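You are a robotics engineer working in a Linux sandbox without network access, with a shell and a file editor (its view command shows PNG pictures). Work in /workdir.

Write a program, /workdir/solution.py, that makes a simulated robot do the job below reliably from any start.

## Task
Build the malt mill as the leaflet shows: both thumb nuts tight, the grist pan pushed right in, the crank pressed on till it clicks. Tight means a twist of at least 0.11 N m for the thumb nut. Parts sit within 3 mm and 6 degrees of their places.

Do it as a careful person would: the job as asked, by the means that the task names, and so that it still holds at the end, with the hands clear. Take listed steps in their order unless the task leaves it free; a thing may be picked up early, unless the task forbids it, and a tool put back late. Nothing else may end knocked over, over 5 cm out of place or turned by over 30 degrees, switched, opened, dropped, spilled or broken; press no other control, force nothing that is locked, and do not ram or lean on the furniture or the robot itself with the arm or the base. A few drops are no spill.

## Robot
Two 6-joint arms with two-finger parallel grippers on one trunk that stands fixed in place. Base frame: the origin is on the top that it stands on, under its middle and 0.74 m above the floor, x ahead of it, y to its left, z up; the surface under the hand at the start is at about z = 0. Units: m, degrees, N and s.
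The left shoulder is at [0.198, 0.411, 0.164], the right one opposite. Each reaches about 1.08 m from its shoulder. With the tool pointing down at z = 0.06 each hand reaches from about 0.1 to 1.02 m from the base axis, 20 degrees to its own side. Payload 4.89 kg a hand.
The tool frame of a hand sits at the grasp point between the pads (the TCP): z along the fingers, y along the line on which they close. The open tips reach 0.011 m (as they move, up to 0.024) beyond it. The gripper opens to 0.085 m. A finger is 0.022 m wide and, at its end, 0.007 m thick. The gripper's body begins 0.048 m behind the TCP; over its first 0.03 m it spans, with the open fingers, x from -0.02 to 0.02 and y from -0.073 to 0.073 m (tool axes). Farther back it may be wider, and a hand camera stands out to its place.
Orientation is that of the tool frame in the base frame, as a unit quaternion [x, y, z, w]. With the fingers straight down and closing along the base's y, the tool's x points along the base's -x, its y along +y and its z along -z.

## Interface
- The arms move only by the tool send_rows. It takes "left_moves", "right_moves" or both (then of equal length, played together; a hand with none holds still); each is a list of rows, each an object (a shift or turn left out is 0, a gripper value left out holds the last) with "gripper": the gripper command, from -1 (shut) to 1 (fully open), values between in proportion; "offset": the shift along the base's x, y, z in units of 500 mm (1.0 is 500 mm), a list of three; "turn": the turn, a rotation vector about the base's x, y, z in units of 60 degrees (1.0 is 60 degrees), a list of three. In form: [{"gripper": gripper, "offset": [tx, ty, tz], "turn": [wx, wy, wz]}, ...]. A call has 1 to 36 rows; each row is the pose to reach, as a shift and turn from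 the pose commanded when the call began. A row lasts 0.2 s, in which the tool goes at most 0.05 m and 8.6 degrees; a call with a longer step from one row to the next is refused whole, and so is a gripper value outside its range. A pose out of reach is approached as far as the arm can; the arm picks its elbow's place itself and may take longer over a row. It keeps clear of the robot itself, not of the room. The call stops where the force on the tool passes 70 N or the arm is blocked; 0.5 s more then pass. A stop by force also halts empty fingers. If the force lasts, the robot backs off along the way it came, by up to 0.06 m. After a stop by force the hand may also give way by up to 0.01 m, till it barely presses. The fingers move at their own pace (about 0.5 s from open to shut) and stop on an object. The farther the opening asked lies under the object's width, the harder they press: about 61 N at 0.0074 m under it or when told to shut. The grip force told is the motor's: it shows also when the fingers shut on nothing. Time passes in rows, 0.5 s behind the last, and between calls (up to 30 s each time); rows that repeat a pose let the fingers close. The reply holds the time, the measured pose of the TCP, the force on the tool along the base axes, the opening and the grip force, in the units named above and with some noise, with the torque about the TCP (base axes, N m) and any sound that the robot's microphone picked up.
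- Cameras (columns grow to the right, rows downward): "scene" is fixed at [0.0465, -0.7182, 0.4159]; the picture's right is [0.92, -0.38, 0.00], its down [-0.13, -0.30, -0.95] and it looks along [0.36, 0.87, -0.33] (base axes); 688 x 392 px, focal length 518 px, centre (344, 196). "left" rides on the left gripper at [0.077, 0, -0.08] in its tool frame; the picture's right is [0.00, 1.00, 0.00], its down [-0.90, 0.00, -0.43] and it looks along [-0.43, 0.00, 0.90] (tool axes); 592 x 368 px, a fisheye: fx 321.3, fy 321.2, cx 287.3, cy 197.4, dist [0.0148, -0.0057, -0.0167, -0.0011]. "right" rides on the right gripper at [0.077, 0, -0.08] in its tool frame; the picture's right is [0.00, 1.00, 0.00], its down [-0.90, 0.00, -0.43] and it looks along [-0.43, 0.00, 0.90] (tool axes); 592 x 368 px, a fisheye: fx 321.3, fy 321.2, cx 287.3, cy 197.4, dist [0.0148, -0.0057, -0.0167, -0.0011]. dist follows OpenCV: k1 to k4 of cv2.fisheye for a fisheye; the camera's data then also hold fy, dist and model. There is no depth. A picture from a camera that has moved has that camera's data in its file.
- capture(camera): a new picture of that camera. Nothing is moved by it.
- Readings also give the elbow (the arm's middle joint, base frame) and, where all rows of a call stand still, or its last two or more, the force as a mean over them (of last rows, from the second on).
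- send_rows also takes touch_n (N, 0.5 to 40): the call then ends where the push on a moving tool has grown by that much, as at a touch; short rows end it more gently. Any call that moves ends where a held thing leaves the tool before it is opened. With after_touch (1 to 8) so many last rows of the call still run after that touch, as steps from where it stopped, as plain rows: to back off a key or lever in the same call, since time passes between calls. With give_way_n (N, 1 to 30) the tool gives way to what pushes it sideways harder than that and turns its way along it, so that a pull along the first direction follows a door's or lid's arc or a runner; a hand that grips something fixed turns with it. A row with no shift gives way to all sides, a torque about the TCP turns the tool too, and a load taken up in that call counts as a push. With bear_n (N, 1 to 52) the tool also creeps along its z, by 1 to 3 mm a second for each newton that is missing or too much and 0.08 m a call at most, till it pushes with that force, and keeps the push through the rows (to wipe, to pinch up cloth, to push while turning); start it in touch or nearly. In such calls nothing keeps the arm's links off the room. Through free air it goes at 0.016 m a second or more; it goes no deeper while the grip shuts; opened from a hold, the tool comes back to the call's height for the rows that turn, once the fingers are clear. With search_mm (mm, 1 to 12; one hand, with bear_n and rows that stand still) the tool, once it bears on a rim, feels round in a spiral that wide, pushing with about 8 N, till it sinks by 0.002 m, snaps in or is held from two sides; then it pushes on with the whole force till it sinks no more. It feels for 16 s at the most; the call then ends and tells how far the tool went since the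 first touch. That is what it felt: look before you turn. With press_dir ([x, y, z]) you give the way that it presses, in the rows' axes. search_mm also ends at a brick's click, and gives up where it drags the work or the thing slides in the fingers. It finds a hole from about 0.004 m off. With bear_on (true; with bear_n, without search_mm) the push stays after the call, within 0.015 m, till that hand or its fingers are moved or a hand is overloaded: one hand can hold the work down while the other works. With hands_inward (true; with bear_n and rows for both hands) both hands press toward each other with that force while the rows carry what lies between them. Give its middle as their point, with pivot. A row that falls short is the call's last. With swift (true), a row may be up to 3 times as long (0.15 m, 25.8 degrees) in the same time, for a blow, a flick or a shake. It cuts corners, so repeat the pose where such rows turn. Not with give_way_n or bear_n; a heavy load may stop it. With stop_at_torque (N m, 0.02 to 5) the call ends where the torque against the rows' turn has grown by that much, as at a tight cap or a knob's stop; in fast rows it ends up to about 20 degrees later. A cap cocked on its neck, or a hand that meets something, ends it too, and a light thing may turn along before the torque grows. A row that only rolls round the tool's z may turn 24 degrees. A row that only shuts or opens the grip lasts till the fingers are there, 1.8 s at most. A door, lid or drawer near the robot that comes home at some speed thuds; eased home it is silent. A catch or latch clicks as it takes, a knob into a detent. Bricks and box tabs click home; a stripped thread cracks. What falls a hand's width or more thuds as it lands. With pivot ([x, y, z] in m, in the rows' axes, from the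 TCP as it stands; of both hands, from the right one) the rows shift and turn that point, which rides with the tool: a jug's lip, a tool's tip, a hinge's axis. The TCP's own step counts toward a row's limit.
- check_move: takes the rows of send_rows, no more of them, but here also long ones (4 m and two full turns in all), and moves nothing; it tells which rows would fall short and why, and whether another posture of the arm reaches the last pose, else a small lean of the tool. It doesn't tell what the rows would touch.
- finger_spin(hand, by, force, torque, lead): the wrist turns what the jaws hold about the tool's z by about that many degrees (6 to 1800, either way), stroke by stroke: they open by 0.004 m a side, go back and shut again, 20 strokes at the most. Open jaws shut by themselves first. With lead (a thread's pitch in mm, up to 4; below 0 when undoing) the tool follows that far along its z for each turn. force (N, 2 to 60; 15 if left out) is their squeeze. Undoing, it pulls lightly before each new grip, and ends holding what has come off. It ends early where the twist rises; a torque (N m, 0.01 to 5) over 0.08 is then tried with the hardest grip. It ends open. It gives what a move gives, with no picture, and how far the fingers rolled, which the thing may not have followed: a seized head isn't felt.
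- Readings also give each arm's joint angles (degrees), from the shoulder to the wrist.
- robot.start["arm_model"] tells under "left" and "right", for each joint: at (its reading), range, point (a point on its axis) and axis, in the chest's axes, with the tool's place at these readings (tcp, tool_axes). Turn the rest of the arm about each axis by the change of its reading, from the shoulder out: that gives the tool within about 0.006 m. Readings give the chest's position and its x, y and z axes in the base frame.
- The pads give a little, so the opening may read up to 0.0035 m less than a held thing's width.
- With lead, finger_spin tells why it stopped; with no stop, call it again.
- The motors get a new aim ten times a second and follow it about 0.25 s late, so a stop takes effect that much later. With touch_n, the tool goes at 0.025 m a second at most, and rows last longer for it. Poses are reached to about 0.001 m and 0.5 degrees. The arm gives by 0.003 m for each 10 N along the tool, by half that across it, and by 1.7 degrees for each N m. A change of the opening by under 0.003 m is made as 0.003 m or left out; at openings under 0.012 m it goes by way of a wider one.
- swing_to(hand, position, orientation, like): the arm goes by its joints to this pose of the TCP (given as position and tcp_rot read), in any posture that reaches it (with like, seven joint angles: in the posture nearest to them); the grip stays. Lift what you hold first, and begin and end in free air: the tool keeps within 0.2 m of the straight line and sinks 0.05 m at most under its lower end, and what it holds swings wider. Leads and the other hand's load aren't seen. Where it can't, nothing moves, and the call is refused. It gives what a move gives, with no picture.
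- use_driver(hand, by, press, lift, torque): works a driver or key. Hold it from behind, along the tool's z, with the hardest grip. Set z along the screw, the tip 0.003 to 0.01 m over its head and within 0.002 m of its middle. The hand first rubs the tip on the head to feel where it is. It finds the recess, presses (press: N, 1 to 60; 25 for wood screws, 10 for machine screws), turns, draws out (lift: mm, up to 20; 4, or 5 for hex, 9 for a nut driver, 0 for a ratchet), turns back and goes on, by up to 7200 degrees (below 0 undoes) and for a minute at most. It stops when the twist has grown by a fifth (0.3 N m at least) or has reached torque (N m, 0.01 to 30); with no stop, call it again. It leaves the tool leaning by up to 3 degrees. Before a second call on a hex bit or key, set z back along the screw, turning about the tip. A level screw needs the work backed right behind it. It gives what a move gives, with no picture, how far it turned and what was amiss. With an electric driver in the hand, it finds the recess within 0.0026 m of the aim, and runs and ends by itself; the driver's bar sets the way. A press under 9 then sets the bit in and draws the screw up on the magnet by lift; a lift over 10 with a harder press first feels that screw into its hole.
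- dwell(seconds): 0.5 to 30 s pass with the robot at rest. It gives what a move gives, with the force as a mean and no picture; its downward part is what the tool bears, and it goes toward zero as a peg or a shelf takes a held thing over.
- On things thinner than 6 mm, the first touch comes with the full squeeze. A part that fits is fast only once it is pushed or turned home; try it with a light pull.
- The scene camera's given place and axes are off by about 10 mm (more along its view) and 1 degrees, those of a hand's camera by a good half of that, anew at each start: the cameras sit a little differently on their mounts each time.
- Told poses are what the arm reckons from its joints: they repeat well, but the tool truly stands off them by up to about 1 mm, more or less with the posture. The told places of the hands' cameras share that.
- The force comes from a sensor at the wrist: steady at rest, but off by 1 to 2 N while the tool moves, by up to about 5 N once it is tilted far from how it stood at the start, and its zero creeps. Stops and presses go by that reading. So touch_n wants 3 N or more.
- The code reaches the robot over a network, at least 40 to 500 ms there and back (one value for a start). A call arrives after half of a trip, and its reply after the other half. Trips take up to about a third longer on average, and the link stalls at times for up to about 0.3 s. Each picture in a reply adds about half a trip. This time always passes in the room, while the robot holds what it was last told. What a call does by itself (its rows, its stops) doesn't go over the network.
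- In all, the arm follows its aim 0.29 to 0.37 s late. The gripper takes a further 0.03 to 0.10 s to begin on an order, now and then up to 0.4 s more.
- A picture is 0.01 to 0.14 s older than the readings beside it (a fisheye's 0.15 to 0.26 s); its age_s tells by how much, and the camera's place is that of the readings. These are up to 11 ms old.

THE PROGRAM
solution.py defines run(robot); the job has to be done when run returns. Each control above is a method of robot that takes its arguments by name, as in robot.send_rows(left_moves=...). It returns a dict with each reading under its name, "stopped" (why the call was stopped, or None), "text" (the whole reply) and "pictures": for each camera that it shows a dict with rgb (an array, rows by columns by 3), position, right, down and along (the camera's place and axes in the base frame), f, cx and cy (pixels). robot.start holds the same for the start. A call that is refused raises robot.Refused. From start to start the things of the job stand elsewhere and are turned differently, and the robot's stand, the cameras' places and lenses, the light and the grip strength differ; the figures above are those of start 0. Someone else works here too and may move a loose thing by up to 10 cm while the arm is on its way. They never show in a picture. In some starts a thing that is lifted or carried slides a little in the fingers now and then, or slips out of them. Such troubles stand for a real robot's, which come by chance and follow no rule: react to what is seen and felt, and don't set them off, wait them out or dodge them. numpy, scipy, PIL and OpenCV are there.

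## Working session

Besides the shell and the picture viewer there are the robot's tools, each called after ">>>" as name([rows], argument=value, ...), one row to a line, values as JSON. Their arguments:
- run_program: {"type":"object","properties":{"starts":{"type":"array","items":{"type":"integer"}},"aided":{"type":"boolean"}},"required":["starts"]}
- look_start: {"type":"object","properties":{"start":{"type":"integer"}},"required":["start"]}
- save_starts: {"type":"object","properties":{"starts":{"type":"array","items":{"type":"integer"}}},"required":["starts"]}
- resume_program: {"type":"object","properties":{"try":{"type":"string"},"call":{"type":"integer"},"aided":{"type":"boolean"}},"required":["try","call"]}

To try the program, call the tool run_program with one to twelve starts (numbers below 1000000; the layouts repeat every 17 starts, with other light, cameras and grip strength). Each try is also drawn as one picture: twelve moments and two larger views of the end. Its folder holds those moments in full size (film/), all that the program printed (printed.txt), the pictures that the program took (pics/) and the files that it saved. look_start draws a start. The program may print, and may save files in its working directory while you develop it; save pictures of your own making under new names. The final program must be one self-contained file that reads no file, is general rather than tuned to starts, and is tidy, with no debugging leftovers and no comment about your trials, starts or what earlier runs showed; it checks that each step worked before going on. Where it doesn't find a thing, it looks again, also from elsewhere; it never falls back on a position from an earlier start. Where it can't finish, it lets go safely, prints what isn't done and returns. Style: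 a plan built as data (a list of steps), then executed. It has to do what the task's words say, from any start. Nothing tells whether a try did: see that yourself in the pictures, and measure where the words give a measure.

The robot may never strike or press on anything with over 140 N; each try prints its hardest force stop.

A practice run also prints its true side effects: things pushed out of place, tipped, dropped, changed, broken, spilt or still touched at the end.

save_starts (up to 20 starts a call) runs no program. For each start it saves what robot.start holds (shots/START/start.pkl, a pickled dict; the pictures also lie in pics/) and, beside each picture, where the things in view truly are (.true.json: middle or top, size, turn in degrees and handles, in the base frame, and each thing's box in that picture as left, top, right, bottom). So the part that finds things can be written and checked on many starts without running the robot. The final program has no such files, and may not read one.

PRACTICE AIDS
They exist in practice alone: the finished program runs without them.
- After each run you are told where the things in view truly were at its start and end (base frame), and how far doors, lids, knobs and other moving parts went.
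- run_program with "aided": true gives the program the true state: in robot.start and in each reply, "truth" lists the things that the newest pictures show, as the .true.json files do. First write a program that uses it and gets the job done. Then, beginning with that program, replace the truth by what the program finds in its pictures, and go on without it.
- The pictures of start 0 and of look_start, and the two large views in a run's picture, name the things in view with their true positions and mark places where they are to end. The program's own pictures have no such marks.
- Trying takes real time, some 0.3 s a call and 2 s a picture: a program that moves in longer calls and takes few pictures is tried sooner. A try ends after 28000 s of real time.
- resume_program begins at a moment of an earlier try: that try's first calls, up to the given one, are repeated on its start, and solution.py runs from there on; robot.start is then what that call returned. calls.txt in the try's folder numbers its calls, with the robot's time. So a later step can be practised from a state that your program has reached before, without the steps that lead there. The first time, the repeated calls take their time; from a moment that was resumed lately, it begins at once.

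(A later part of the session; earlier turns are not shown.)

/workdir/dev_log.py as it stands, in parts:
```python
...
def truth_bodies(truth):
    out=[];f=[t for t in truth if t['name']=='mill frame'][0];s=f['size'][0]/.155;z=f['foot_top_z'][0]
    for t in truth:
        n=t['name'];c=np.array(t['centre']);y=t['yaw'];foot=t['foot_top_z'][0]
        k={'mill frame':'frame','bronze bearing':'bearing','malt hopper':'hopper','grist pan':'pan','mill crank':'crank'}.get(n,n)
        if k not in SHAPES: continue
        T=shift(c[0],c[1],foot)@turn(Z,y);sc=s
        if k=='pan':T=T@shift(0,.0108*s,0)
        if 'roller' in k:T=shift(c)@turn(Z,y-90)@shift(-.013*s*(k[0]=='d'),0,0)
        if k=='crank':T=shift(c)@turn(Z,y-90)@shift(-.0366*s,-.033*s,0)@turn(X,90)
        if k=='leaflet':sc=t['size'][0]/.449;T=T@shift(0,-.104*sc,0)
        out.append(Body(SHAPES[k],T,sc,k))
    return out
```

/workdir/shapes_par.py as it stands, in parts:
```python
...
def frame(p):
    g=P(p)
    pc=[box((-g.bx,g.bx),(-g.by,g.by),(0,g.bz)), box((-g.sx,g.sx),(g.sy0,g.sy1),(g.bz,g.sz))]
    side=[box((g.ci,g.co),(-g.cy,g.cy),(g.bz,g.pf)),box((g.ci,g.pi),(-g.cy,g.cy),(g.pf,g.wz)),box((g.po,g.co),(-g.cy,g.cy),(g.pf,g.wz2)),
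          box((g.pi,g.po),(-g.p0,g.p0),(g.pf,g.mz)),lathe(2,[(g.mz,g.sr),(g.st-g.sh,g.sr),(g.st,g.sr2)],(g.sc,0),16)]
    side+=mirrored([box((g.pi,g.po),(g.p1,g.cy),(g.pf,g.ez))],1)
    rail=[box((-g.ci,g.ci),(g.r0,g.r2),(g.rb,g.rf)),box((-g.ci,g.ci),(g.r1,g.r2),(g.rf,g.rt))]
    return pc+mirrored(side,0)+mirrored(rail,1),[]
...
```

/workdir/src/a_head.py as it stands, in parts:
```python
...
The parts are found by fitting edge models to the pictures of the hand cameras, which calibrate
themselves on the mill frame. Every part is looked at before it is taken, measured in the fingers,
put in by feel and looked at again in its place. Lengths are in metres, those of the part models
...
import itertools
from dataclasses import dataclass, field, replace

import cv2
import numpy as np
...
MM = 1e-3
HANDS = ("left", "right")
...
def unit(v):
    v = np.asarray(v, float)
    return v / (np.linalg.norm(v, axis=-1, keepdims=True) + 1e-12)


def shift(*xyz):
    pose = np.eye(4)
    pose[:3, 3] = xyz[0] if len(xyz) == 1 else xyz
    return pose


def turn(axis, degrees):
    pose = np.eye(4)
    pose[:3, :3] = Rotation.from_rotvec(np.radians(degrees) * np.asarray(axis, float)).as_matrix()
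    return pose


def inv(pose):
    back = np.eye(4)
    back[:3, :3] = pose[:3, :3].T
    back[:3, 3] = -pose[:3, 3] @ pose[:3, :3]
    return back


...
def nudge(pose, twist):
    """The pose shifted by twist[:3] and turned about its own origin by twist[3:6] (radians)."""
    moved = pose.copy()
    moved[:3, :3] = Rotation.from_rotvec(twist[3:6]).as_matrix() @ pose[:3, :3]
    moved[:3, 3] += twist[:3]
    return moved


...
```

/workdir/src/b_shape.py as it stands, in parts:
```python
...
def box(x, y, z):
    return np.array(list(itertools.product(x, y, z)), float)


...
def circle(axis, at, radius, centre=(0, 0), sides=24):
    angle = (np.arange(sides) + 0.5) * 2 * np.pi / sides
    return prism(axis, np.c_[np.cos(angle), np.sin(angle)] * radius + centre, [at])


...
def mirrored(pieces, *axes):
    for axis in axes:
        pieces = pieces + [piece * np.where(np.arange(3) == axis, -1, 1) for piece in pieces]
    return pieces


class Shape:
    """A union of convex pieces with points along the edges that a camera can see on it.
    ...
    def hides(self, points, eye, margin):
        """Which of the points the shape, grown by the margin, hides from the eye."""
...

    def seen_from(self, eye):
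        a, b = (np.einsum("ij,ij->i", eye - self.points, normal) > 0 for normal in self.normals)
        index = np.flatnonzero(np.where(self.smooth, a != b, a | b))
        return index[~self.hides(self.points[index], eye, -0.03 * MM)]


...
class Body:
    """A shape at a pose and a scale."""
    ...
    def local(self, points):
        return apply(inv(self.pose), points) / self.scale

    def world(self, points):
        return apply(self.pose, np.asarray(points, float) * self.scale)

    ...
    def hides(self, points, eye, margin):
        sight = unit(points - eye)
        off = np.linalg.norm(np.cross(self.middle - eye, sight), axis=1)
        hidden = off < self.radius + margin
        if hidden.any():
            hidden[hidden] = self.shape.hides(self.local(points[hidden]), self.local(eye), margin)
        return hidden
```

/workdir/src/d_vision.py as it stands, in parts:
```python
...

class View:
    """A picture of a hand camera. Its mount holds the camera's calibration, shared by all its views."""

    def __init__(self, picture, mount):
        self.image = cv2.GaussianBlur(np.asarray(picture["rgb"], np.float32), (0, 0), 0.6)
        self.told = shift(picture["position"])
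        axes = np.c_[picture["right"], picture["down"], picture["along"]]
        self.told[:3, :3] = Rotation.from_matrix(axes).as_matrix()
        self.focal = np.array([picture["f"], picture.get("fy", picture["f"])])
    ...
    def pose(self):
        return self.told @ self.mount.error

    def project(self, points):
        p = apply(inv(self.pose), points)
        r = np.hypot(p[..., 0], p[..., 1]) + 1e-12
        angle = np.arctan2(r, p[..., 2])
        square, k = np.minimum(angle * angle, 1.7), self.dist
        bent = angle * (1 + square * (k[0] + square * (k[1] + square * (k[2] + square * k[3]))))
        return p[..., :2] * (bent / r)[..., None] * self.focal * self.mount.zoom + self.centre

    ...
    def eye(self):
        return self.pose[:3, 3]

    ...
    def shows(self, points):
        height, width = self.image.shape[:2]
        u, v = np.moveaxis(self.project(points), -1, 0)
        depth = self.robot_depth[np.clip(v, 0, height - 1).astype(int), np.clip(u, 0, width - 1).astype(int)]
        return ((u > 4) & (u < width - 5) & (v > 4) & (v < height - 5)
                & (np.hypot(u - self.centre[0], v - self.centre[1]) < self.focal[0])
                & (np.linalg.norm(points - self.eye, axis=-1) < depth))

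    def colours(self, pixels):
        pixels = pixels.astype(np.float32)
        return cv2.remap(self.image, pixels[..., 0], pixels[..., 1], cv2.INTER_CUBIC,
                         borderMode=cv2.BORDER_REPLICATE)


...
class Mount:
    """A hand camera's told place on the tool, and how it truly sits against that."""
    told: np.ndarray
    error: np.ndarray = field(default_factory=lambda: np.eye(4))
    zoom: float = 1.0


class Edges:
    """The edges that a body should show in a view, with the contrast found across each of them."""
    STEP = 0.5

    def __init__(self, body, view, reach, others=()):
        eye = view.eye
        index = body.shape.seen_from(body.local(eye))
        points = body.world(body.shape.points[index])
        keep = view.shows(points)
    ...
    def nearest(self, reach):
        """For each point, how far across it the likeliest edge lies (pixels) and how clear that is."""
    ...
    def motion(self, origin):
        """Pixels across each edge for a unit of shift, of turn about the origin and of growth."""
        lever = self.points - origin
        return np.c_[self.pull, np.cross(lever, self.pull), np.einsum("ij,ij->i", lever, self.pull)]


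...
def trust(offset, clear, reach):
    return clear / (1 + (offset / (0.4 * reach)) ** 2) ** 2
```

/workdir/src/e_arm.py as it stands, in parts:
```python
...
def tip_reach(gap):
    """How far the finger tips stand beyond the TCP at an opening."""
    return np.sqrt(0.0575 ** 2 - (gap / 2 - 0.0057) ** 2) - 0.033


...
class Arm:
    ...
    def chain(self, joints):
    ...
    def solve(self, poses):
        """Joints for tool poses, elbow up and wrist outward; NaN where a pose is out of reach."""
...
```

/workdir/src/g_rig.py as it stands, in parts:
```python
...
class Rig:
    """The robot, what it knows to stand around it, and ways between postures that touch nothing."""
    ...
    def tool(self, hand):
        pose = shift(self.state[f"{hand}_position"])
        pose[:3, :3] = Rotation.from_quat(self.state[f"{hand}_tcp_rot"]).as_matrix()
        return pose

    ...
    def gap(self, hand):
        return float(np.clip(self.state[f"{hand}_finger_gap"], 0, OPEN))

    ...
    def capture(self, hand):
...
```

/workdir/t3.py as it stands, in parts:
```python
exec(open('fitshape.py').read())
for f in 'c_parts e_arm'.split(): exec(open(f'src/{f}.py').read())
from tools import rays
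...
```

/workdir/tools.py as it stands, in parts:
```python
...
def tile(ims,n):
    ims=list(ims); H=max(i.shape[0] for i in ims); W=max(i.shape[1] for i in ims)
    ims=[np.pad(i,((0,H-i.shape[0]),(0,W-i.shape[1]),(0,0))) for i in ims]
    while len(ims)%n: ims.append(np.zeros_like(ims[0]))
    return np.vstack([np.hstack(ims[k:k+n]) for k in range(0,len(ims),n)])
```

View /workdir/v/a.png

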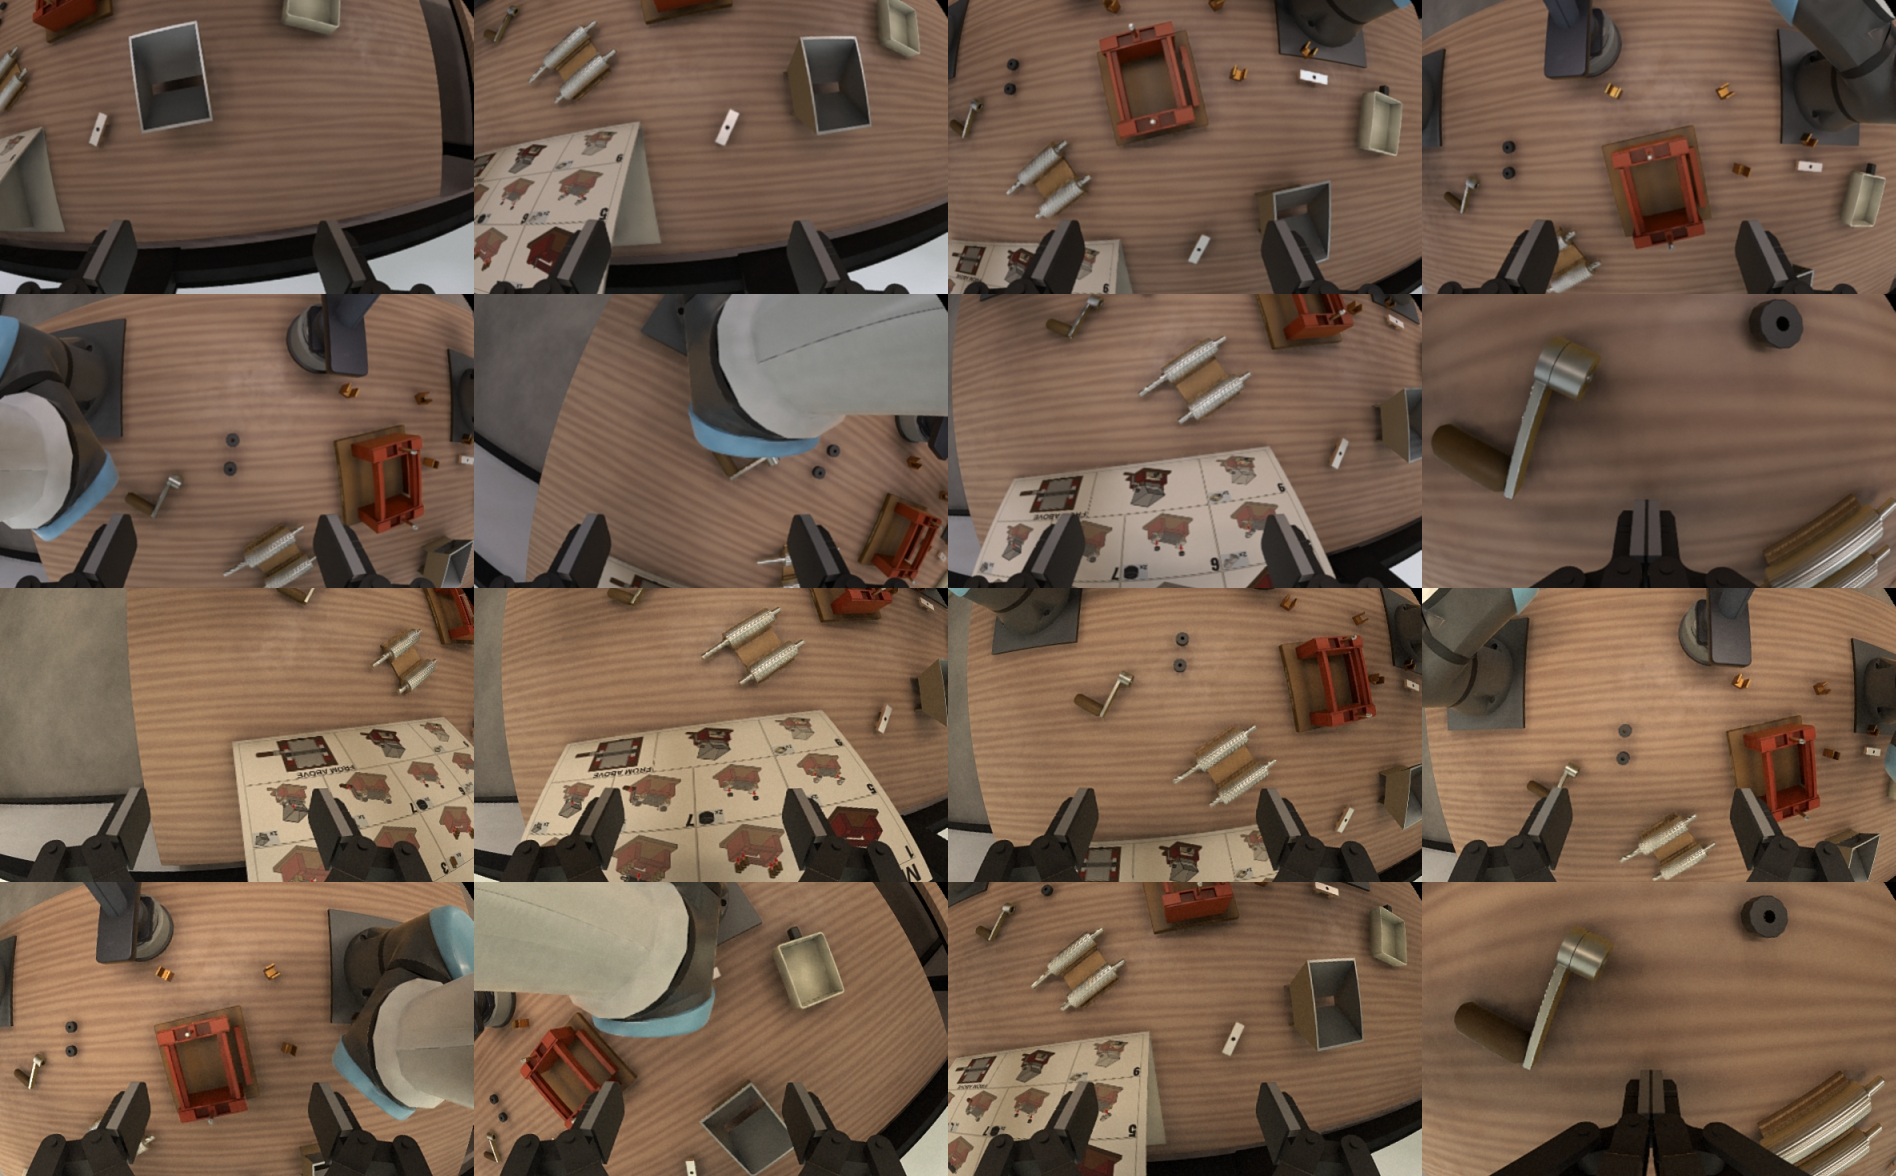

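```bash
cd /workdir && cat > cal1.py <<'E'
import sys,pickle,time
for f in 'a_head b_shape c_parts d_vision e_arm g_rig'.split(): exec(open(f'src/{f}.py').read())
exec(open('dev_log.py').read())
from tools import wr,tile
def load(path):
    D=pickle.load(open(path,'rb'))
    class R: start=D['start']
    rig=Rig(R);V=[]
    for e in D['log']:
        rig.state.update(e['state']);rig.call=lambda c,**k:dict(pictures={e['cam']:e['pic']})
        v=rig.capture(e['cam']);v.tag=e['tag'];v.hand=e['cam'];v.e=e;v.read=rig.tool(e['cam']);V.append(v)
    return D,rig,V
def show(T): return np.r_[(T[:3,3]*1000).round(2),Rotation.from_matrix(T[:3,:3]).as_euler('xyz',degrees=True).round(2)].tolist()
def calib(body,views,mounts,reaches=(12,9,7,5,4,3,3,2,2,1.5,1.5),zoom=True,dofs=(0,1,2,5,6),prior=1):
    for reach in reaches:
        n=7+7*len(mounts);H=np.zeros((n,n));g=np.zeros(n);rs=[];ws=[]
        for v in views:
            e=Edges(body,v,reach);o,c=e.nearest(reach);w=trust(o,c,reach)*e.weight
            if not len(o):continue
            J=np.zeros((len(o),n));J[:,dofs]=e.motion(body.pose[:3,3])[:,dofs]
            for j,mo in enumerate(mounts):
                if v.mount is mo:
                    m=e.motion(v.pose[:3,3]);R=v.pose[:3,:3];k0=7+7*j
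                    J[:,k0:k0+3]=-m[:,:3]@R;J[:,k0+3:k0+6]=-m[:,3:6]@R
                    if zoom and reach<4:J[:,k0+6]=np.einsum('ij,ij->i',e.pixels-v.centre,e.across)
            H+=J.T@(J*w[:,None]);g+=J.T@(w*o);rs.append(o);ws.append(w)
        H+=np.diag(([1e5*reach**2]*3+[1e3*reach**2]*3+[1e3])*(1+len(mounts)))*prior
        x=np.linalg.solve(H,g);body.pose=nudge(body.pose,x);body.scale*=1+x[6]
        for j,mo in enumerate(mounts):
            t=x[7+7*j:][:7];mo.error=mo.error@nudge(np.eye(4),t);mo.zoom*=1+t[6]
    r=np.concatenate(rs);w=np.concatenate(ws)
    return np.sqrt((w*r*r).sum()/w.sum()),w.mean(),np.sqrt(np.diag(np.linalg.inv(H)))
if __name__=='__main__':
  for s in (4,22,9,27,32,7):
    D,rig,V=load(f'runs/006_start{s}/log.pkl')
    F=[b for b in truth_bodies(D['start']['truth']) if b.kind=='frame'][0]
    print(s,'truth',show(F.pose),round(F.scale,4))
    for h in HANDS:
      for zoom in (False,True):
        b=replace(F);vs=[v for v in V if v.tag=='frame' and v.hand==h];m=rig.mounts[h];m.error=np.eye(4);m.zoom=1
        t=time.time();r=calib(b,vs,[m],zoom=zoom,reaches=(12,9,7,5,4,3,3,2,2,1.5,1.5,1.5,1.5,1.5),prior=.1)
        print(' ',h[0],len(vs),'%.3f %.2f'%r[:2],show(b.pose),round(b.scale,4),'mount',show(m.error),round(m.zoom,4),'%.1fs'%(time.time()-t))
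E
python3 cal1.py
```

```text
4 truth [356.0, 3.0, -10.0, 0.0, 0.0, -88.0] 1.0194
  l 9 0.260 0.41 [355.34, 3.28, -16.55, 0.0, 0.0, -87.52] 1.1527 mount [-1.86, 2.14, -29.75, 0.49, 0.19, 0.09] 1.0 1.2s
  l 9 0.260 0.41 [355.34, 3.28, -16.56, 0.0, 0.0, -87.52] 1.1529 mount [-1.87, 2.14, -29.73, 0.49, 0.19, 0.09] 0.9998 1.2s
  r 9 0.274 0.39 [355.15, 2.94, -16.34, 0.0, 0.0, -87.77] 1.1515 mount [3.26, 1.67, -29.92, -0.61, -0.16, 0.42] 1.0 1.2s
  r 9 0.274 0.39 [355.15, 2.94, -16.29, 0.0, 0.0, -87.77] 1.1505 mount [3.25, 1.68, -29.91, -0.6, -0.16, 0.42] 1.0008 1.2s
22 truth [223.0, 113.0, -8.0, 0.0, 0.0, 13.0] 1.0
  l 9 0.390 0.12 [222.98, 113.57, -1.43, 0.0, 0.0, 13.43] 0.8953 mount [-4.7, 3.6, 24.07, 2.67, 2.0, -0.14] 1.0 1.3s
  l 9 0.389 0.13 [222.97, 113.59, -1.45, 0.0, 0.0, 13.36] 0.8958 mount [-4.61, 3.16, 25.53, 2.56, 1.98, -0.1] 0.9918 1.2s
  r 7 0.395 0.12 [223.34, 113.3, -5.08, 0.0, 0.0, 15.34] 0.9631 mount [-2.85, 3.42, -3.56, 0.76, 1.11, -2.34] 1.0 1.0s
  r 7 0.397 0.12 [223.24, 113.34, -1.95, 0.0, 0.0, 14.76] 0.9134 mount [-2.21, 1.14, 12.3, 0.46, 0.93, -1.8] 0.972 1.0s
9 truth [263.0, -158.0, -1.0, 0.0, 0.0, -86.0] 1.0065
  l 7 0.271 0.37 [263.27, -157.95, 2.84, 0.0, 0.0, -86.04] 0.9582 mount [1.87, -0.49, 6.17, -0.38, -0.07, 1.07] 1.0 0.9s
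  l 7 0.266 0.37 [263.26, -157.95, 2.92, 0.0, 0.0, -86.05] 0.9565 mount [1.86, -0.3, 4.91, -0.32, -0.07, 1.08] 1.0081 0.9s
  r 9 0.396 0.09 [263.09, -158.16, -3.78, 0.0, 0.0, -89.02] 1.0514 mount [-1.77, 3.67, -11.46, 1.26, 0.72, 3.33] 1.0 1.2s
  r 9 0.400 0.09 [263.1, -158.15, -3.73, 0.0, 0.0, -89.13] 1.0509 mount [-1.35, 3.9, -12.6, 1.31, 0.58, 3.41] 1.0059 1.2s
27 truth [205.0, 108.0, -5.0, 0.0, 0.0, -25.0] 1.0194
  l 9 0.350 0.10 [205.04, 108.31, 1.6, 0.0, 0.0, -26.46] 0.9526 mount [0.51, 1.02, 11.54, -0.11, -0.48, 1.43] 1.0 1.4s
  l 9 0.333 0.10 [205.02, 108.26, 3.25, 0.0, 0.0, -26.33] 0.9226 mount [-0.02, 1.31, 13.41, 0.18, -0.32, 1.33] 1.0239 1.3s
  r 7 0.281 0.35 [205.09, 108.28, -5.01, 0.0, 0.0, -24.81] 1.0362 mount [2.33, -0.66, 2.55, 0.21, -0.38, 0.77] 1.0 1.0s
  r 7 0.278 0.36 [205.09, 108.28, -5.38, 0.0, 0.0, -24.81] 1.0418 mount [2.35, -0.34, 0.43, 0.27, -0.38, 0.77] 1.005 1.0s
32 truth [350.0, 31.0, -7.0, 0.0, 0.0, -86.0] 1.0129
  l 9 0.418 0.09 [350.6, 30.99, -3.37, 0.0, 0.0, -87.99] 0.9772 mount [0.88, -2.17, 4.86, -1.25, -0.62, 1.95] 1.0 1.2s
  l 9 0.411 0.09 [350.62, 30.97, -4.08, 0.0, 0.0, -87.71] 0.9925 mount [1.2, -3.44, 6.18, -1.78, -0.7, 1.65] 0.9762 1.2s
  r 9 0.429 0.07 [349.09, 30.99, -10.45, 0.0, 0.0, -83.58] 1.103 mount [7.18, 6.92, -19.78, 1.27, -2.11, -3.05] 1.0 1.2s
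  r 9 0.416 0.08 [349.12, 31.02, -13.33, 0.0, 0.0, -84.58] 1.1542 mount [9.02, 7.77, -22.32, 1.19, -2.68, -2.29] 0.9664 1.3s
7 truth [93.0, -141.0, -7.0, 0.0, 0.0, 91.0] 0.9677
  l 5 0.397 0.10 [92.77, -141.66, -10.05, 0.0, 0.0, 88.89] 0.9815 mount [-1.41, 1.13, 0.84, 0.61, 0.63, 2.5] 1.0 0.7s
  l 5 0.393 0.10 [92.76, -141.68, -10.28, 0.0, 0.0, 88.73] 0.986 mount [-1.2, 0.99, 1.2, 0.55, 0.56, 2.66] 0.9936 0.8s
  r 6 0.298 0.35 [92.77, -141.23, -2.4, 0.0, 0.0, 91.23] 0.9112 mount [-2.42, -0.96, 1.57, -0.65, 0.53, 0.29] 1.0 0.8s
  r 6 0.297 0.35 [92.78, -141.21, -2.44, 0.0, 0.0, 91.27] 0.9114 mount [-2.44, -0.91, 0.22, -0.64, 0.53, 0.25] 1.0064 0.8s
```

```bash
cd /workdir
python3 - <<'E'
s=open('/workdir/src/d_vision.py').read()
head=s[:s.index('class Edges:')]
head=head.replace('''    def colours(self, pixels):''','''    @cached_property
    def ridges(self):
        """Maps (blur x direction x rows x columns, 0 to 255) of how clearly an edge of that direction passes."""
        gx, gy = (cv2.Scharr(self.image, -1, *order, scale=1 / 32) for order in ((1, 0), (0, 1)))
        xx, xy, yy = (cv2.GaussianBlur((a * b).sum(2), (0, 0), 0.6) for a, b in ((gx, gx), (gx, gy), (gy, gy)))
        level = np.linalg.norm(self.image, axis=2) + 60
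        maps = np.zeros((len(BLURS), DIRECTIONS, *level.shape), np.uint8)
        for k in range(DIRECTIONS):
            c, s = np.cos(k * np.pi / DIRECTIONS), np.sin(k * np.pi / DIRECTIONS)
            across = np.maximum(c * c * xx + 2 * c * s * xy + s * s * yy, 0)
            contrast = (np.maximum(np.sqrt(across) - np.sqrt(np.maximum(xx + yy - across, 0)), 0) / level) ** 2
            ridge = (contrast / (cv2.dilate(contrast.astype(np.float32), np.ones((3, 3))) + 0.03 ** 2)).astype(np.float32)
            for b, blur in enumerate(BLURS):
                wide = cv2.GaussianBlur(ridge, (0, 0), blur) * (0.8 + 0.3 * blur)
                maps[b, k] = np.minimum(255, 255 * wide)
        return maps

    def colours(self, pixels):''')
head=head.replace('''class View:''','''BLURS, DIRECTIONS = (2.0, 0.8), 8


class View:''')
tail='''class Outline:
    """The points on a body's edges that a view should show, and how they move in its picture."""

    def __init__(self, body, view, others=(), most=None):
        eye = view.eye
        index = body.shape.seen_from(body.local(eye), most)
        points = body.world(body.shape.points[index])
        keep = view.shows(points)
        for other, margin in itertools.chain(view.blockers, ((other, 0.2 * MM) for other in others)):
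            keep[keep] = ~other.hides(points[keep], eye, margin)
        self.view, self.index, self.points = view, index[keep], points[keep]
        self.pixels = view.project(self.points)
        self.slope = (view.project(self.points[:, None] + 1e-5 * np.eye(3)) - self.pixels[:, None]) / 1e-5
        along = np.einsum("ikj,ik->ij", self.slope, body.shape.along[self.index] @ body.pose[:3, :3].T)
        density = np.linalg.norm(self.slope, axis=(1, 2)) / np.sqrt(2)
        self.weight = body.shape.weight[self.index] * np.minimum(1, np.linalg.norm(along, axis=1) / density)
        self.along = unit(along)
        self.across = self.along[:, ::-1] * [1, -1]
        self.direction = (np.arctan2(*self.across.T[::-1]) * DIRECTIONS / np.pi).round().astype(int) % DIRECTIONS
        self.origin = body.pose[:3, 3]

    def flow(self, twists):
        """Pixel motions (points x twists x 2) for twists of the body, see play()."""
        motion = (twists[:, :3] + np.cross(twists[:, 3:6], self.points[:, None])
                  + twists[:, 6:] * (self.points - self.origin)[:, None])
        return motion @ self.slope

    def score(self, moves, blur):
        """How much edge lies under the points after each set of moves (sets x points x 2)."""
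        maps = self.view.ridges[blur]
        u, v = np.moveaxis(self.pixels + 0.5 + moves, -1, 0).astype(np.int32)
        return maps[self.direction, v.clip(0, maps.shape[1] - 1), u.clip(0, maps.shape[2] - 1)] @ self.weight / 255

    def nearest(self, reach):
        """For each point, how far across it the likeliest edge lies (pixels) and how clear that is."""
        if not len(self.index):
            return np.zeros(0), np.zeros(0)
        steps = np.arange(-np.ceil(reach) - 1.5, np.ceil(reach) + 1.51, 0.5)
        line = self.pixels[:, None] + self.across[:, None] * steps[:, None]
        a, b, c = (self.view.colours(line + side * self.along[:, None]) for side in (-1.0, 0.0, 1.0))
        mean = (a + b + c) / 3
        rise = np.linalg.norm(mean[:, 2:] - mean[:, :-2], axis=2)
        askew = np.linalg.norm(a - c, axis=2)[:, 2:-2] / 2
        contrast = np.maximum(0, rise[:, 1:-1] - askew) / (np.linalg.norm(mean[:, 2:-2], axis=2) + 60)
        offsets = steps[2:-2]
        peak = (rise[:, 1:-1] >= rise[:, :-2]) & (rise[:, 1:-1] > rise[:, 2:]) & (abs(offsets) <= reach + 0.3)
        clear = peak * contrast ** 2 / (contrast ** 2 + 0.04 ** 2)
        best = (clear * np.exp(-(offsets / reach) ** 2)).argmax(1)
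        row = np.arange(len(best))
        a, b, c = (rise[row, best + k] for k in range(3))
        fine = np.clip(0.5 * (a - c) / np.minimum(a - 2 * b + c, -1e-6), -0.5, 0.5)
        return offsets[best] + fine * 0.5, clear[row, best]


def trust(offset, clear, reach):
    return clear / (1 + (offset / (0.4 * reach)) ** 2) ** 2


def play(frame, shifts=(0, 0, 0), turns=(0, 0, 0), growth=0.0):
    """Twists (velocity at the base's origin, spin, growth) that span how far a body may lie off its pose:
    shifts (mm) along and turns (degrees) about the axes of a frame."""
    axes = frame[:3, :3].T
    spins = axes * np.radians(turns)[:, None]
    twists = np.r_[np.c_[axes * np.array(shifts)[:, None] * MM, np.zeros((3, 4))],
                   np.c_[np.cross(frame[:3, 3], spins), spins, np.zeros(3)], [[0, 0, 0, 0, 0, 0, growth]]]
    return twists[twists.any(1)]


def twisted(body, twist):
    middle = body.middle
    pose = shift(middle + twist[:3] + np.cross(twist[3:6], middle)) @ turn(twist[3:6], np.degrees(1)) @ shift(-middle)
    return replace(body, pose=pose @ body.pose, scale=body.scale * (1 + twist[6]))


def search(body, views, twists, others=(), count=1500):
    """The pose within the play at which most of the body's edges lie on edges in the views."""
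    outlines = [outline for outline in (Outline(body, view, others, 500) for view in views) if len(outline.index) > 5]
    if not outlines:
        return body
    flows = [outline.flow(twists) for outline in outlines]
    pixel = 1 / np.maximum(1, np.sqrt(np.concatenate([(flow ** 2).sum(2) for flow in flows]).mean(0)))
    random = np.random.default_rng(0)
    tries = random.uniform(-1, 1, (count, len(twists)))
    for blur, jitter, size in ((0, 1.2, 600), (0, 0.8, 600), (1, 0.5, 300), (1, 0.25, 150), (1, 0, 0)):
        scores = sum(outline.score(np.tensordot(tries, flow, (1, 1)), blur) for outline, flow in zip(outlines, flows))
        best = tries[np.argsort(-scores * (1 - 0.02 * (tries ** 2).mean(1)))[:max(1, size // 10)]]
        tries = np.r_[best, np.repeat(best, 9, 0) + random.normal(0, jitter, (9 * len(best), len(twists))) * pixel]
        tries = tries.clip(-1.1, 1.1)
    return twisted(body, best[0] @ twists)


def refine(body, views, twists, others=(), reaches=(2.5, 2, 1.5, 1.5)):
    """The pose nearby at which the body's edges lie best on those in the views."""
    gone = np.zeros(len(twists))
    for reach in reaches:
        normal, push = np.eye(len(twists)), -gone
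        for view in views:
            outline = Outline(body, view, others)
            offset, clear = outline.nearest(reach)
            weight = trust(offset, clear, reach) * outline.weight
            effect = np.einsum("ikj,ij->ik", outline.flow(twists), outline.across)
            normal, push = normal + effect.T @ (effect * weight[:, None]), push + effect.T @ (weight * offset)
        step = np.linalg.solve(normal, push)
        body, gone = twisted(body, step @ twists), gone + step
    return body


def support(body, views, others=()):
    """The share (0 to 1) of the body's edges that the views bear out."""
    found, total = 0.0, 10.0
    for view in views:
        outline = Outline(body, view, others)
        found, total = found + trust(*outline.nearest(2), 2) @ outline.weight, total + outline.weight.sum()
    return found / total


def fit(body, views, twists, others=()):
    return refine(search(body, views, twists, others), views, twists, others)


def calibrate(body, views):
    """Fits the pose and scale of an upright body, and with them the mount of the camera that took the views."""
    mount = views[0].mount
    rough = play(shift(body.middle), (12, 12, 0), (0, 0, 3), 0.06)
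    guides = [fit(search(body, [view], rough, count=6000), [view], play(shift(body.middle), (2, 2, 5), (1.5, 1.5, 1.5)))
              for view in views]
    marks = [view.project(guide.world(body.shape.points)) for view, guide in zip(views, guides)]
    sureness = [support(guide, [view]) ** 2 for view, guide in zip(views, guides)]
    for step, reach in enumerate((30, 10, 5, 3, 2.5, 2, 1.5, 1.5, 1.5)):
        twists = play(shift(body.middle), (10, 10, 10), (0, 0, 3), 0.03)
        normal, push = np.eye(12), np.zeros(12)
        for view, mark, sure in zip(views, marks, sureness):
            outline = Outline(body, view)
            if step < 4:
                offset, clear = ((mark[outline.index] - outline.pixels) * outline.across).sum(1), sure
            else:
                offset, clear = outline.nearest(reach)
            weight = trust(offset, clear, reach) * outline.weight
            flow = np.concatenate([outline.flow(twists), -outline.flow(play(view.pose, (5, 5, 5), (1, 1, 1))),
                                   0.003 * (outline.pixels - view.centre)[:, None]], 1)
            effect = np.einsum("ikj,ij->ik", flow, outline.across)
            normal, push = normal + effect.T @ (effect * weight[:, None]), push + effect.T @ (weight * offset)
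        change = np.linalg.solve(normal, push)
        body = twisted(body, change[:5] @ twists)
        mount.error = mount.error @ nudge(np.eye(4), np.r_[5 * MM * change[5:8], np.radians(change[8:11])])
        mount.zoom *= 1 + 0.003 * change[11]
    return body
'''
open('/workdir/src/d_vision.py','w').write(head+tail)
s=open('/workdir/src/b_shape.py').read()
s=s.replace('''    def seen_from(self, eye):
        a, b = (np.einsum("ij,ij->i", eye - self.points, normal) > 0 for normal in self.normals)
        index = np.flatnonzero(np.where(self.smooth, a != b, a | b))
''','''    def seen_from(self, eye, most=None):
        a, b = (np.einsum("ij,ij->i", eye - self.points, normal) > 0 for normal in self.normals)
        index = np.flatnonzero(np.where(self.smooth, a != b, a | b))
        if most:
            index = index[::len(index) // most + 1]
''')
open('/workdir/src/b_shape.py','w').write(s)
s=open('/workdir/src/a_head.py').read()
s=s.replace("from dataclasses import dataclass, field, replace\n","from dataclasses import dataclass, field, replace\nfrom functools import cached_property\n")
open('/workdir/src/a_head.py','w').write(s)
E
cat > off.py <<'E'
# offline helpers: exec the sources, load logs, draw overlays
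import sys,pickle,time,glob,json
for f in sorted(glob.glob('/workdir/src/*.py')): exec(compile(open(f).read(),f,'exec'))
exec(open('/workdir/dev_log.py').read())
sys.path.insert(0,'/workdir')
from tools import wr,tile
def load(path):
    D=pickle.load(open(path,'rb'))
    class R: start=D['start']
    rig=Rig(R);V=[]
    for e in D['log']:
        rig.state.update(e['state']);rig.call=lambda c,**k:dict(pictures={e['cam']:e['pic']})
        v=rig.capture(e['cam']);v.tag=e['tag'];v.hand=e['cam'];v.e=e;v.read=rig.tool(e['cam']);V.append(v)
    for h,m in D.get('mounts',{}).items(): rig.mounts[h].error,rig.mounts[h].zoom=m
    return D,rig,V
def overlay(view,bodies,z=3,pad=12,reach=1.5,raw=False,others=()):
    E=[Outline(b,view,[o for o in bodies if o is not b]+list(others)) for b in bodies]
    px=np.vstack([e.pixels for e in E])
    if not len(px): return np.zeros((10,10,3),np.uint8)
    lo=np.maximum(px.min(0)-pad,0).astype(int); hi=(px.max(0)+pad).astype(int)
    im=view.image[lo[1]:hi[1],lo[0]:hi[0]]
    if z>20: z=z/max(im.shape[:2])
    im=cv2.resize(im,None,fx=z,fy=z,interpolation=cv2.INTER_CUBIC); im=(255*(np.clip(im,0,255)/255)**.75).astype(np.uint8)
    if raw: return im
    for e in E:
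        o,c=e.nearest(reach)
        for p,oo,cc in zip(e.pixels,o,c):
            q=((p-lo+.5)*z-.5)*16
            cv2.circle(im,(int(q[0]),int(q[1])),14,(0,255,0) if cc>.3 and abs(oo)<.7 else (0,80,255),-1,cv2.LINE_AA,4)
    return im
E
cat >> dev_log.py <<'E'
def show(T): return np.r_[(T[:3,3]*1000).round(2),Rotation.from_matrix(T[:3,:3]).as_euler('xyz',degrees=True).round(2)].tolist()
E
cat > cal1.py <<'E'
from off import *
for s in (4,22,9,27,32,7):
    D,rig,V=load(f'runs/006_start{s}/log.pkl')
    F=[b for b in truth_bodies(D['start']['truth']) if b.kind=='frame'][0]
    print(s,'truth',show(F.pose),round(F.scale,4))
    for h in HANDS:
        vs=[v for v in V if v.hand==h and (v.tag=='frame' or v.tag=='survey' and v.shows(F.world(F.shape.points)).mean()>.9)];m=rig.mounts[h]
        t=time.time();b=calibrate(replace(F,scale=1),vs)
        print(' ',h[0],len(vs),'%.2f'%support(b,vs),show(b.pose),round(b.scale,4),'mount',show(m.error),round(m.zoom,4),'%.1fs'%(time.time()-t))
        print('     per view',[ (round(support(b,[v]),2),)+tuple(((refine(b,[v],play(b.pose,(2,2,0))).pose-b.pose)[:2,3]*1e3).round(1).tolist()) for v in vs])
E
python3 cal1.py
```

```text
4 truth [356.0, 3.0, -10.0, 0.0, 0.0, -88.0] 1.0194
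  l 12 0.56 [355.41, 3.22, -8.49, 0.0, 0.0, -87.63] 1.0153 mount [-1.74, -0.77, -0.99, 0.45, 0.21, 0.22] 0.9987 2.8s
     per view [(np.float64(0.6), 0.1, 0.1), (np.float64(0.51), -0.1, -0.3), (np.float64(0.57), -0.1, -0.2), (np.float64(0.54), -0.1, -0.1), (np.float64(0.53), 0.1, -0.0), (np.float64(0.49), -0.2, 0.2), (np.float64(0.53), -0.2, -0.1), (np.float64(0.59), -0.0, 0.1), (np.float64(0.47), 0.4, 0.1), (np.float64(0.6), 0.1, 0.1), (np.float64(0.61), 0.0, 0.1), (np.float64(0.58), -0.0, -0.1)]
  r 12 0.54 [355.27, 2.93, -8.47, 0.0, 0.0, -87.74] 1.0162 mount [2.74, -0.77, -1.94, -0.55, -0.12, 0.41] 1.0006 2.8s
     per view [(np.float64(0.62), 0.1, -0.0), (np.float64(0.5), 0.0, 0.1), (np.float64(0.57), 0.0, -0.1), (np.float64(0.6), -0.1, -0.1), (np.float64(0.61), -0.1, -0.1), (np.float64(0.45), 0.2, 0.3), (np.float64(0.53), -0.1, -0.1), (np.float64(0.51), 0.2, 0.0), (np.float64(0.51), -0.1, 0.1), (np.float64(0.53), -0.1, -0.1), (np.float64(0.5), 0.2, 0.1), (np.float64(0.52), 0.1, -0.0)]
22 truth [223.0, 113.0, -8.0, 0.0, 0.0, 13.0] 1.0
  l 12 0.52 [222.8, 113.61, -7.22, 0.0, 0.0, 12.87] 0.9919 mount [1.76, -6.12, 2.93, -0.04, 0.42, 0.02] 1.0018 2.8s
     per view [(np.float64(0.45), -0.0, -0.1), (np.float64(0.42), -0.2, -0.2), (np.float64(0.55), -0.1, 0.1), (np.float64(0.55), 0.0, -0.0), (np.float64(0.5), 0.0, -0.0), (np.float64(0.49), 0.1, -0.1), (np.float64(0.54), -0.0, 0.0), (np.float64(0.53), -0.0, -0.0), (np.float64(0.54), -0.1, -0.1), (np.float64(0.56), 0.1, 0.0), (np.float64(0.52), 0.0, 0.1), (np.float64(0.49), -0.0, 0.1)]
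  r 11 0.50 [222.92, 113.22, -7.25, 0.0, 0.0, 12.78] 0.9924 mount [-0.31, 1.08, -18.79, 0.25, 0.18, -0.07] 1.0018 2.5s
     per view [(np.float64(0.59), -0.1, 0.2), (np.float64(0.21), -0.3, -1.9), (np.float64(0.52), 0.2, -0.1), (np.float64(0.57), -0.0, 0.0), (np.float64(0.51), -0.0, -0.0), (np.float64(0.52), 0.0, -0.1), (np.float64(0.55), -0.1, -0.0), (np.float64(0.53), -0.1, -0.1), (np.float64(0.42), -0.1, 0.4), (np.float64(0.54), 0.0, 0.1), (np.float64(0.48), 0.2, -0.0)]
9 truth [263.0, -158.0, -1.0, 0.0, 0.0, -86.0] 1.0065
  l 10 0.51 [263.3, -157.96, 0.26, 0.0, 0.0, -86.01] 1.0018 mount [1.83, 0.86, -2.7, -0.27, -0.03, 1.04] 0.9981 2.3s
     per view [(np.float64(0.54), 0.2, 0.2), (np.float64(0.52), -0.0, -0.2), (np.float64(0.43), 0.1, -0.3), (np.float64(0.53), -0.0, 0.2), (np.float64(0.51), 0.0, -0.1), (np.float64(0.56), -0.1, 0.1), (np.float64(0.5), 0.1, 0.1), (np.float64(0.48), -0.0, -0.0), (np.float64(0.52), -0.1, -0.0), (np.float64(0.49), -0.0, -0.1)]
  r 12 0.48 [263.19, -158.1, -0.11, 0.0, 0.0, -86.06] 1.001 mount [2.81, -3.91, -6.67, 0.11, 0.67, 0.17] 0.9999 2.8s
     per view [(np.float64(0.45), -0.1, -0.1), (np.float64(0.46), 0.1, -0.1), (np.float64(0.48), -0.1, 0.1), (np.float64(0.51), -0.1, 0.1), (np.float64(0.53), 0.0, -0.1), (np.float64(0.43), -0.1, 0.1), (np.float64(0.5), -0.0, -0.1), (np.float64(0.46), 0.2, 0.1), (np.float64(0.48), -0.0, 0.1), (np.float64(0.45), 0.1, 0.1), (np.float64(0.45), -0.1, -0.2), (np.float64(0.47), 0.1, -0.1)]
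27 truth [205.0, 108.0, -5.0, 0.0, 0.0, -25.0] 1.0194
  l 12 0.54 [205.21, 108.53, -4.04, 0.0, 0.0, -24.85] 1.019 mount [2.98, 8.75, -0.41, -0.56, 0.04, -0.02] 1.0014 2.7s
     per view [(np.float64(0.56), 0.1, -0.0), (np.float64(0.48), -0.1, -0.2), (np.float64(0.56), -0.1, 0.1), (np.float64(0.54), 0.1, -0.0), (np.float64(0.5), -0.1, 0.1), (np.float64(0.49), 0.1, -0.1), (np.float64(0.55), 0.0, 0.1), (np.float64(0.54), 0.0, -0.0), (np.float64(0.56), -0.0, -0.0), (np.float64(0.59), -0.0, 0.0), (np.float64(0.54), -0.0, -0.1), (np.float64(0.53), 0.0, 0.1)]
  r 11 0.51 [205.09, 108.27, -3.71, 0.0, 0.0, -24.89] 1.0147 mount [2.27, -1.03, 6.84, 0.21, -0.38, 0.86] 0.9998 2.5s
     per view [(np.float64(0.59), -0.0, -0.1), (np.float64(0.52), 0.1, 0.1), (np.float64(0.49), -0.1, -0.2), (np.float64(0.47), 0.1, 0.0), (np.float64(0.49), 0.2, -0.1), (np.float64(0.52), -0.1, -0.1), (np.float64(0.5), -0.0, -0.1), (np.float64(0.48), 0.1, 0.2), (np.float64(0.45), -0.2, -0.0), (np.float64(0.52), 0.1, 0.0), (np.float64(0.53), 0.1, 0.1)]
32 truth [350.0, 31.0, -7.0, 0.0, 0.0, -86.0] 1.0129
  l 11 0.43 [350.32, 31.03, -4.93, 0.0, 0.0, -86.22] 1.0063 mount [-2.93, 7.54, -7.5, 0.11, 0.14, 0.08] 1.0 2.7s
     per view [(np.float64(0.41), 0.1, -0.0), (np.float64(0.46), 0.1, 0.0), (np.float64(0.45), -0.0, -0.0), (np.float64(0.38), 0.1, -0.2), (np.float64(0.4), -0.0, 0.1), (np.float64(0.46), -0.1, 0.0), (np.float64(0.41), -0.2, 0.4), (np.float64(0.3), 0.6, -0.2), (np.float64(0.48), 0.2, 0.0), (np.float64(0.45), -0.1, -0.0), (np.float64(0.46), -0.1, 0.0)]
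  r 12 0.49 [350.2, 31.08, -5.25, 0.0, 0.0, -86.23] 1.0075 mount [-6.98, -1.65, -3.3, -0.07, 0.1, -0.56] 1.0005 2.8s
     per view [(np.float64(0.52), 0.1, 0.1), (np.float64(0.46), 0.1, 0.1), (np.float64(0.51), 0.2, -0.2), (np.float64(0.52), 0.0, 0.1), (np.float64(0.52), -0.1, 0.1), (np.float64(0.46), 0.1, -0.1), (np.float64(0.54), 0.0, -0.1), (np.float64(0.45), 0.1, 0.2), (np.float64(0.44), -0.2, -0.0), (np.float64(0.47), -0.1, -0.1), (np.float64(0.46), 0.0, -0.2), (np.float64(0.44), -0.0, 0.2)]
7 truth [93.0, -141.0, -7.0, 0.0, 0.0, 91.0] 0.9677
  l 7 0.45 [92.57, -141.06, -6.53, 0.0, 0.0, 91.07] 0.9667 mount [3.03, -3.06, 11.37, 0.36, 0.74, 0.09] 0.9975 1.6s
     per view [(np.float64(0.46), -0.0, 0.0), (np.float64(0.4), -0.0, -0.0), (np.float64(0.45), 0.1, -0.1), (np.float64(0.42), -0.1, -0.1), (np.float64(0.47), -0.1, 0.1), (np.float64(0.46), 0.1, 0.2), (np.float64(0.49), -0.0, -0.1)]
  r 8 0.50 [92.77, -141.26, -5.71, 0.0, 0.0, 91.1] 0.9676 mount [-1.81, 0.33, -11.04, -0.63, 0.32, 0.38] 0.9987 1.9s
     per view [(np.float64(0.46), 0.0, 0.3), (np.float64(0.53), 0.0, -0.1), (np.float64(0.48), 0.0, 0.1), (np.float64(0.54), -0.0, 0.0), (np.float64(0.53), 0.1, -0.1), (np.float64(0.52), -0.0, -0.1), (np.float64(0.39), -0.4, 0.2), (np.float64(0.5), 0.1, -0.1)]
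```

```bash
cd /workdir && python3 - <<'E'
s=open('/workdir/src/d_vision.py').read()
s=s.replace(" * self.focal * self.mount.zoom + self.centre"," * self.focal + self.centre").replace("    zoom: float = 1.0\n","")
s=s.replace("np.eye(12), np.zeros(12)","np.eye(11), np.zeros(11)")
s=s.replace("""-outline.flow(play(view.pose, (5, 5, 5), (1, 1, 1))),
                                   0.003 * (outline.pixels - view.centre)[:, None]], 1)""","""-outline.flow(play(view.pose, (5, 5, 5), (1, 1, 1)))], 1)""")
s=s.replace("        mount.zoom *= 1 + 0.003 * change[11]\n","")
open('/workdir/src/d_vision.py','w').write(s)
E
sed -i 's/rig.mounts\[h\].error,rig.mounts\[h\].zoom=m/rig.mounts[h].error=m/' off.py
cat > cal2.py <<'E'
from off import *
ims=[];M={}
for s in (4,22,9,27,32,7):
    D,rig,V=load(f'runs/006_start{s}/log.pkl')
    F=[b for b in truth_bodies(D['start']['truth']) if b.kind=='frame'][0]
    t=[t for t in D['start']['truth'] if t['name']=='mill frame'][0];print(s,t['size'],t['foot_top_z'])
    for h in HANDS:
        vs=[v for v in V if v.hand==h and (v.tag=='frame' or v.tag=='survey' and v.shows(F.world(F.shape.points)).mean()>.9)];m=rig.mounts[h]
        b=calibrate(replace(F,scale=1),vs);M[s,h]=m.error
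        print(' ',h[0],show(b.pose),round(b.scale,4),'top',round(b.world([0,0,.1274])[2]*1e3,1),show(m.error))
        for v in (vs[0],[v for v in V if v.hand==h and v.tag=='shut'][0]):
            gap=v.e['state'][h+'_finger_gap']
            tip,y=tip_reach(gap)/MM,gap/2/MM
            P=Body(Shape(mirrored([box((-11,11),(y,y+7.5),(tip-38,tip))],1),step=1.2),v.tool)
            v.blockers=[];v.robot_depth[:]=9
            if s in(22,7):
                im=overlay(v,[P],z=3,pad=25)
                if gap>.01: im=np.hstack([im[:,:330],im[:,-330:]])
                ims.append(im);print(gap)
pickle.dump(M,open('mounts006.pkl','wb'))
wr('v/a.png',tile([np.hstack([np.pad(i,((0,520-i.shape[0]),(0,0),(0,0))) for i in ims[k:k+2]]) for k in range(0,8,2)],2))
E
python3 cal2.py
```

```text
4 [0.158, 0.148, 0.131] [-0.01, 0.121]
  l [355.41, 3.22, -8.52, 0.0, 0.0, -87.64] 1.0159 top 120.9 [-1.71, -0.71, -1.41, 0.46, 0.21, 0.22]
  r [355.27, 2.93, -8.46, 0.0, 0.0, -87.74] 1.0159 top 121.0 [2.75, -0.8, -1.75, -0.56, -0.13, 0.41]
22 [0.155, 0.145, 0.127] [-0.008, 0.119]
  l [222.8, 113.61, -7.16, 0.0, 0.0, 12.86] 0.991 top 119.1 [1.85, -6.14, 3.51, -0.04, 0.4, 0.02]
0.0851
0.0
  r [222.91, 113.22, -7.15, 0.0, 0.0, 12.78] 0.991 top 119.1 [-0.3, 0.99, -18.05, 0.23, 0.18, -0.07]
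0.0851
0.0
9 [0.156, 0.146, 0.129] [-0.001, 0.128]
  l [263.3, -157.96, 0.21, 0.0, 0.0, -86.02] 1.0026 top 128.0 [1.98, 0.88, -3.3, -0.27, -0.07, 1.05]
  r [263.19, -158.1, -0.12, 0.0, 0.0, -86.06] 1.0011 top 127.4 [2.81, -3.91, -6.72, 0.11, 0.67, 0.17]
27 [0.158, 0.149, 0.131] [-0.005, 0.125]
  l [205.21, 108.53, -3.99, 0.0, 0.0, -24.86] 1.0182 top 125.7 [3.03, 8.69, 0.06, -0.57, 0.03, -0.01]
  r [205.09, 108.27, -3.72, 0.0, 0.0, -24.89] 1.0148 top 125.6 [2.27, -1.03, 6.78, 0.22, -0.38, 0.86]
32 [0.157, 0.147, 0.129] [-0.007, 0.123]
  l [350.32, 31.03, -4.93, 0.0, 0.0, -86.22] 1.0063 top 123.3 [-2.93, 7.55, -7.51, 0.11, 0.14, 0.08]
  r [350.2, 31.08, -5.24, 0.0, 0.0, -86.23] 1.0073 top 123.1 [-6.96, -1.68, -3.16, -0.07, 0.09, -0.56]
7 [0.15, 0.141, 0.124] [-0.007, 0.117]
  l [92.58, -141.06, -6.57, 0.0, 0.0, 91.06] 0.9674 top 116.7 [3.17, -2.92, 10.72, 0.4, 0.69, 0.09]
0.0851
0.0
  r [92.78, -141.25, -5.75, 0.0, 0.0, 91.08] 0.9681 top 117.6 [-1.71, 0.34, -11.43, -0.63, 0.29, 0.39]
0.0851
0.0
```

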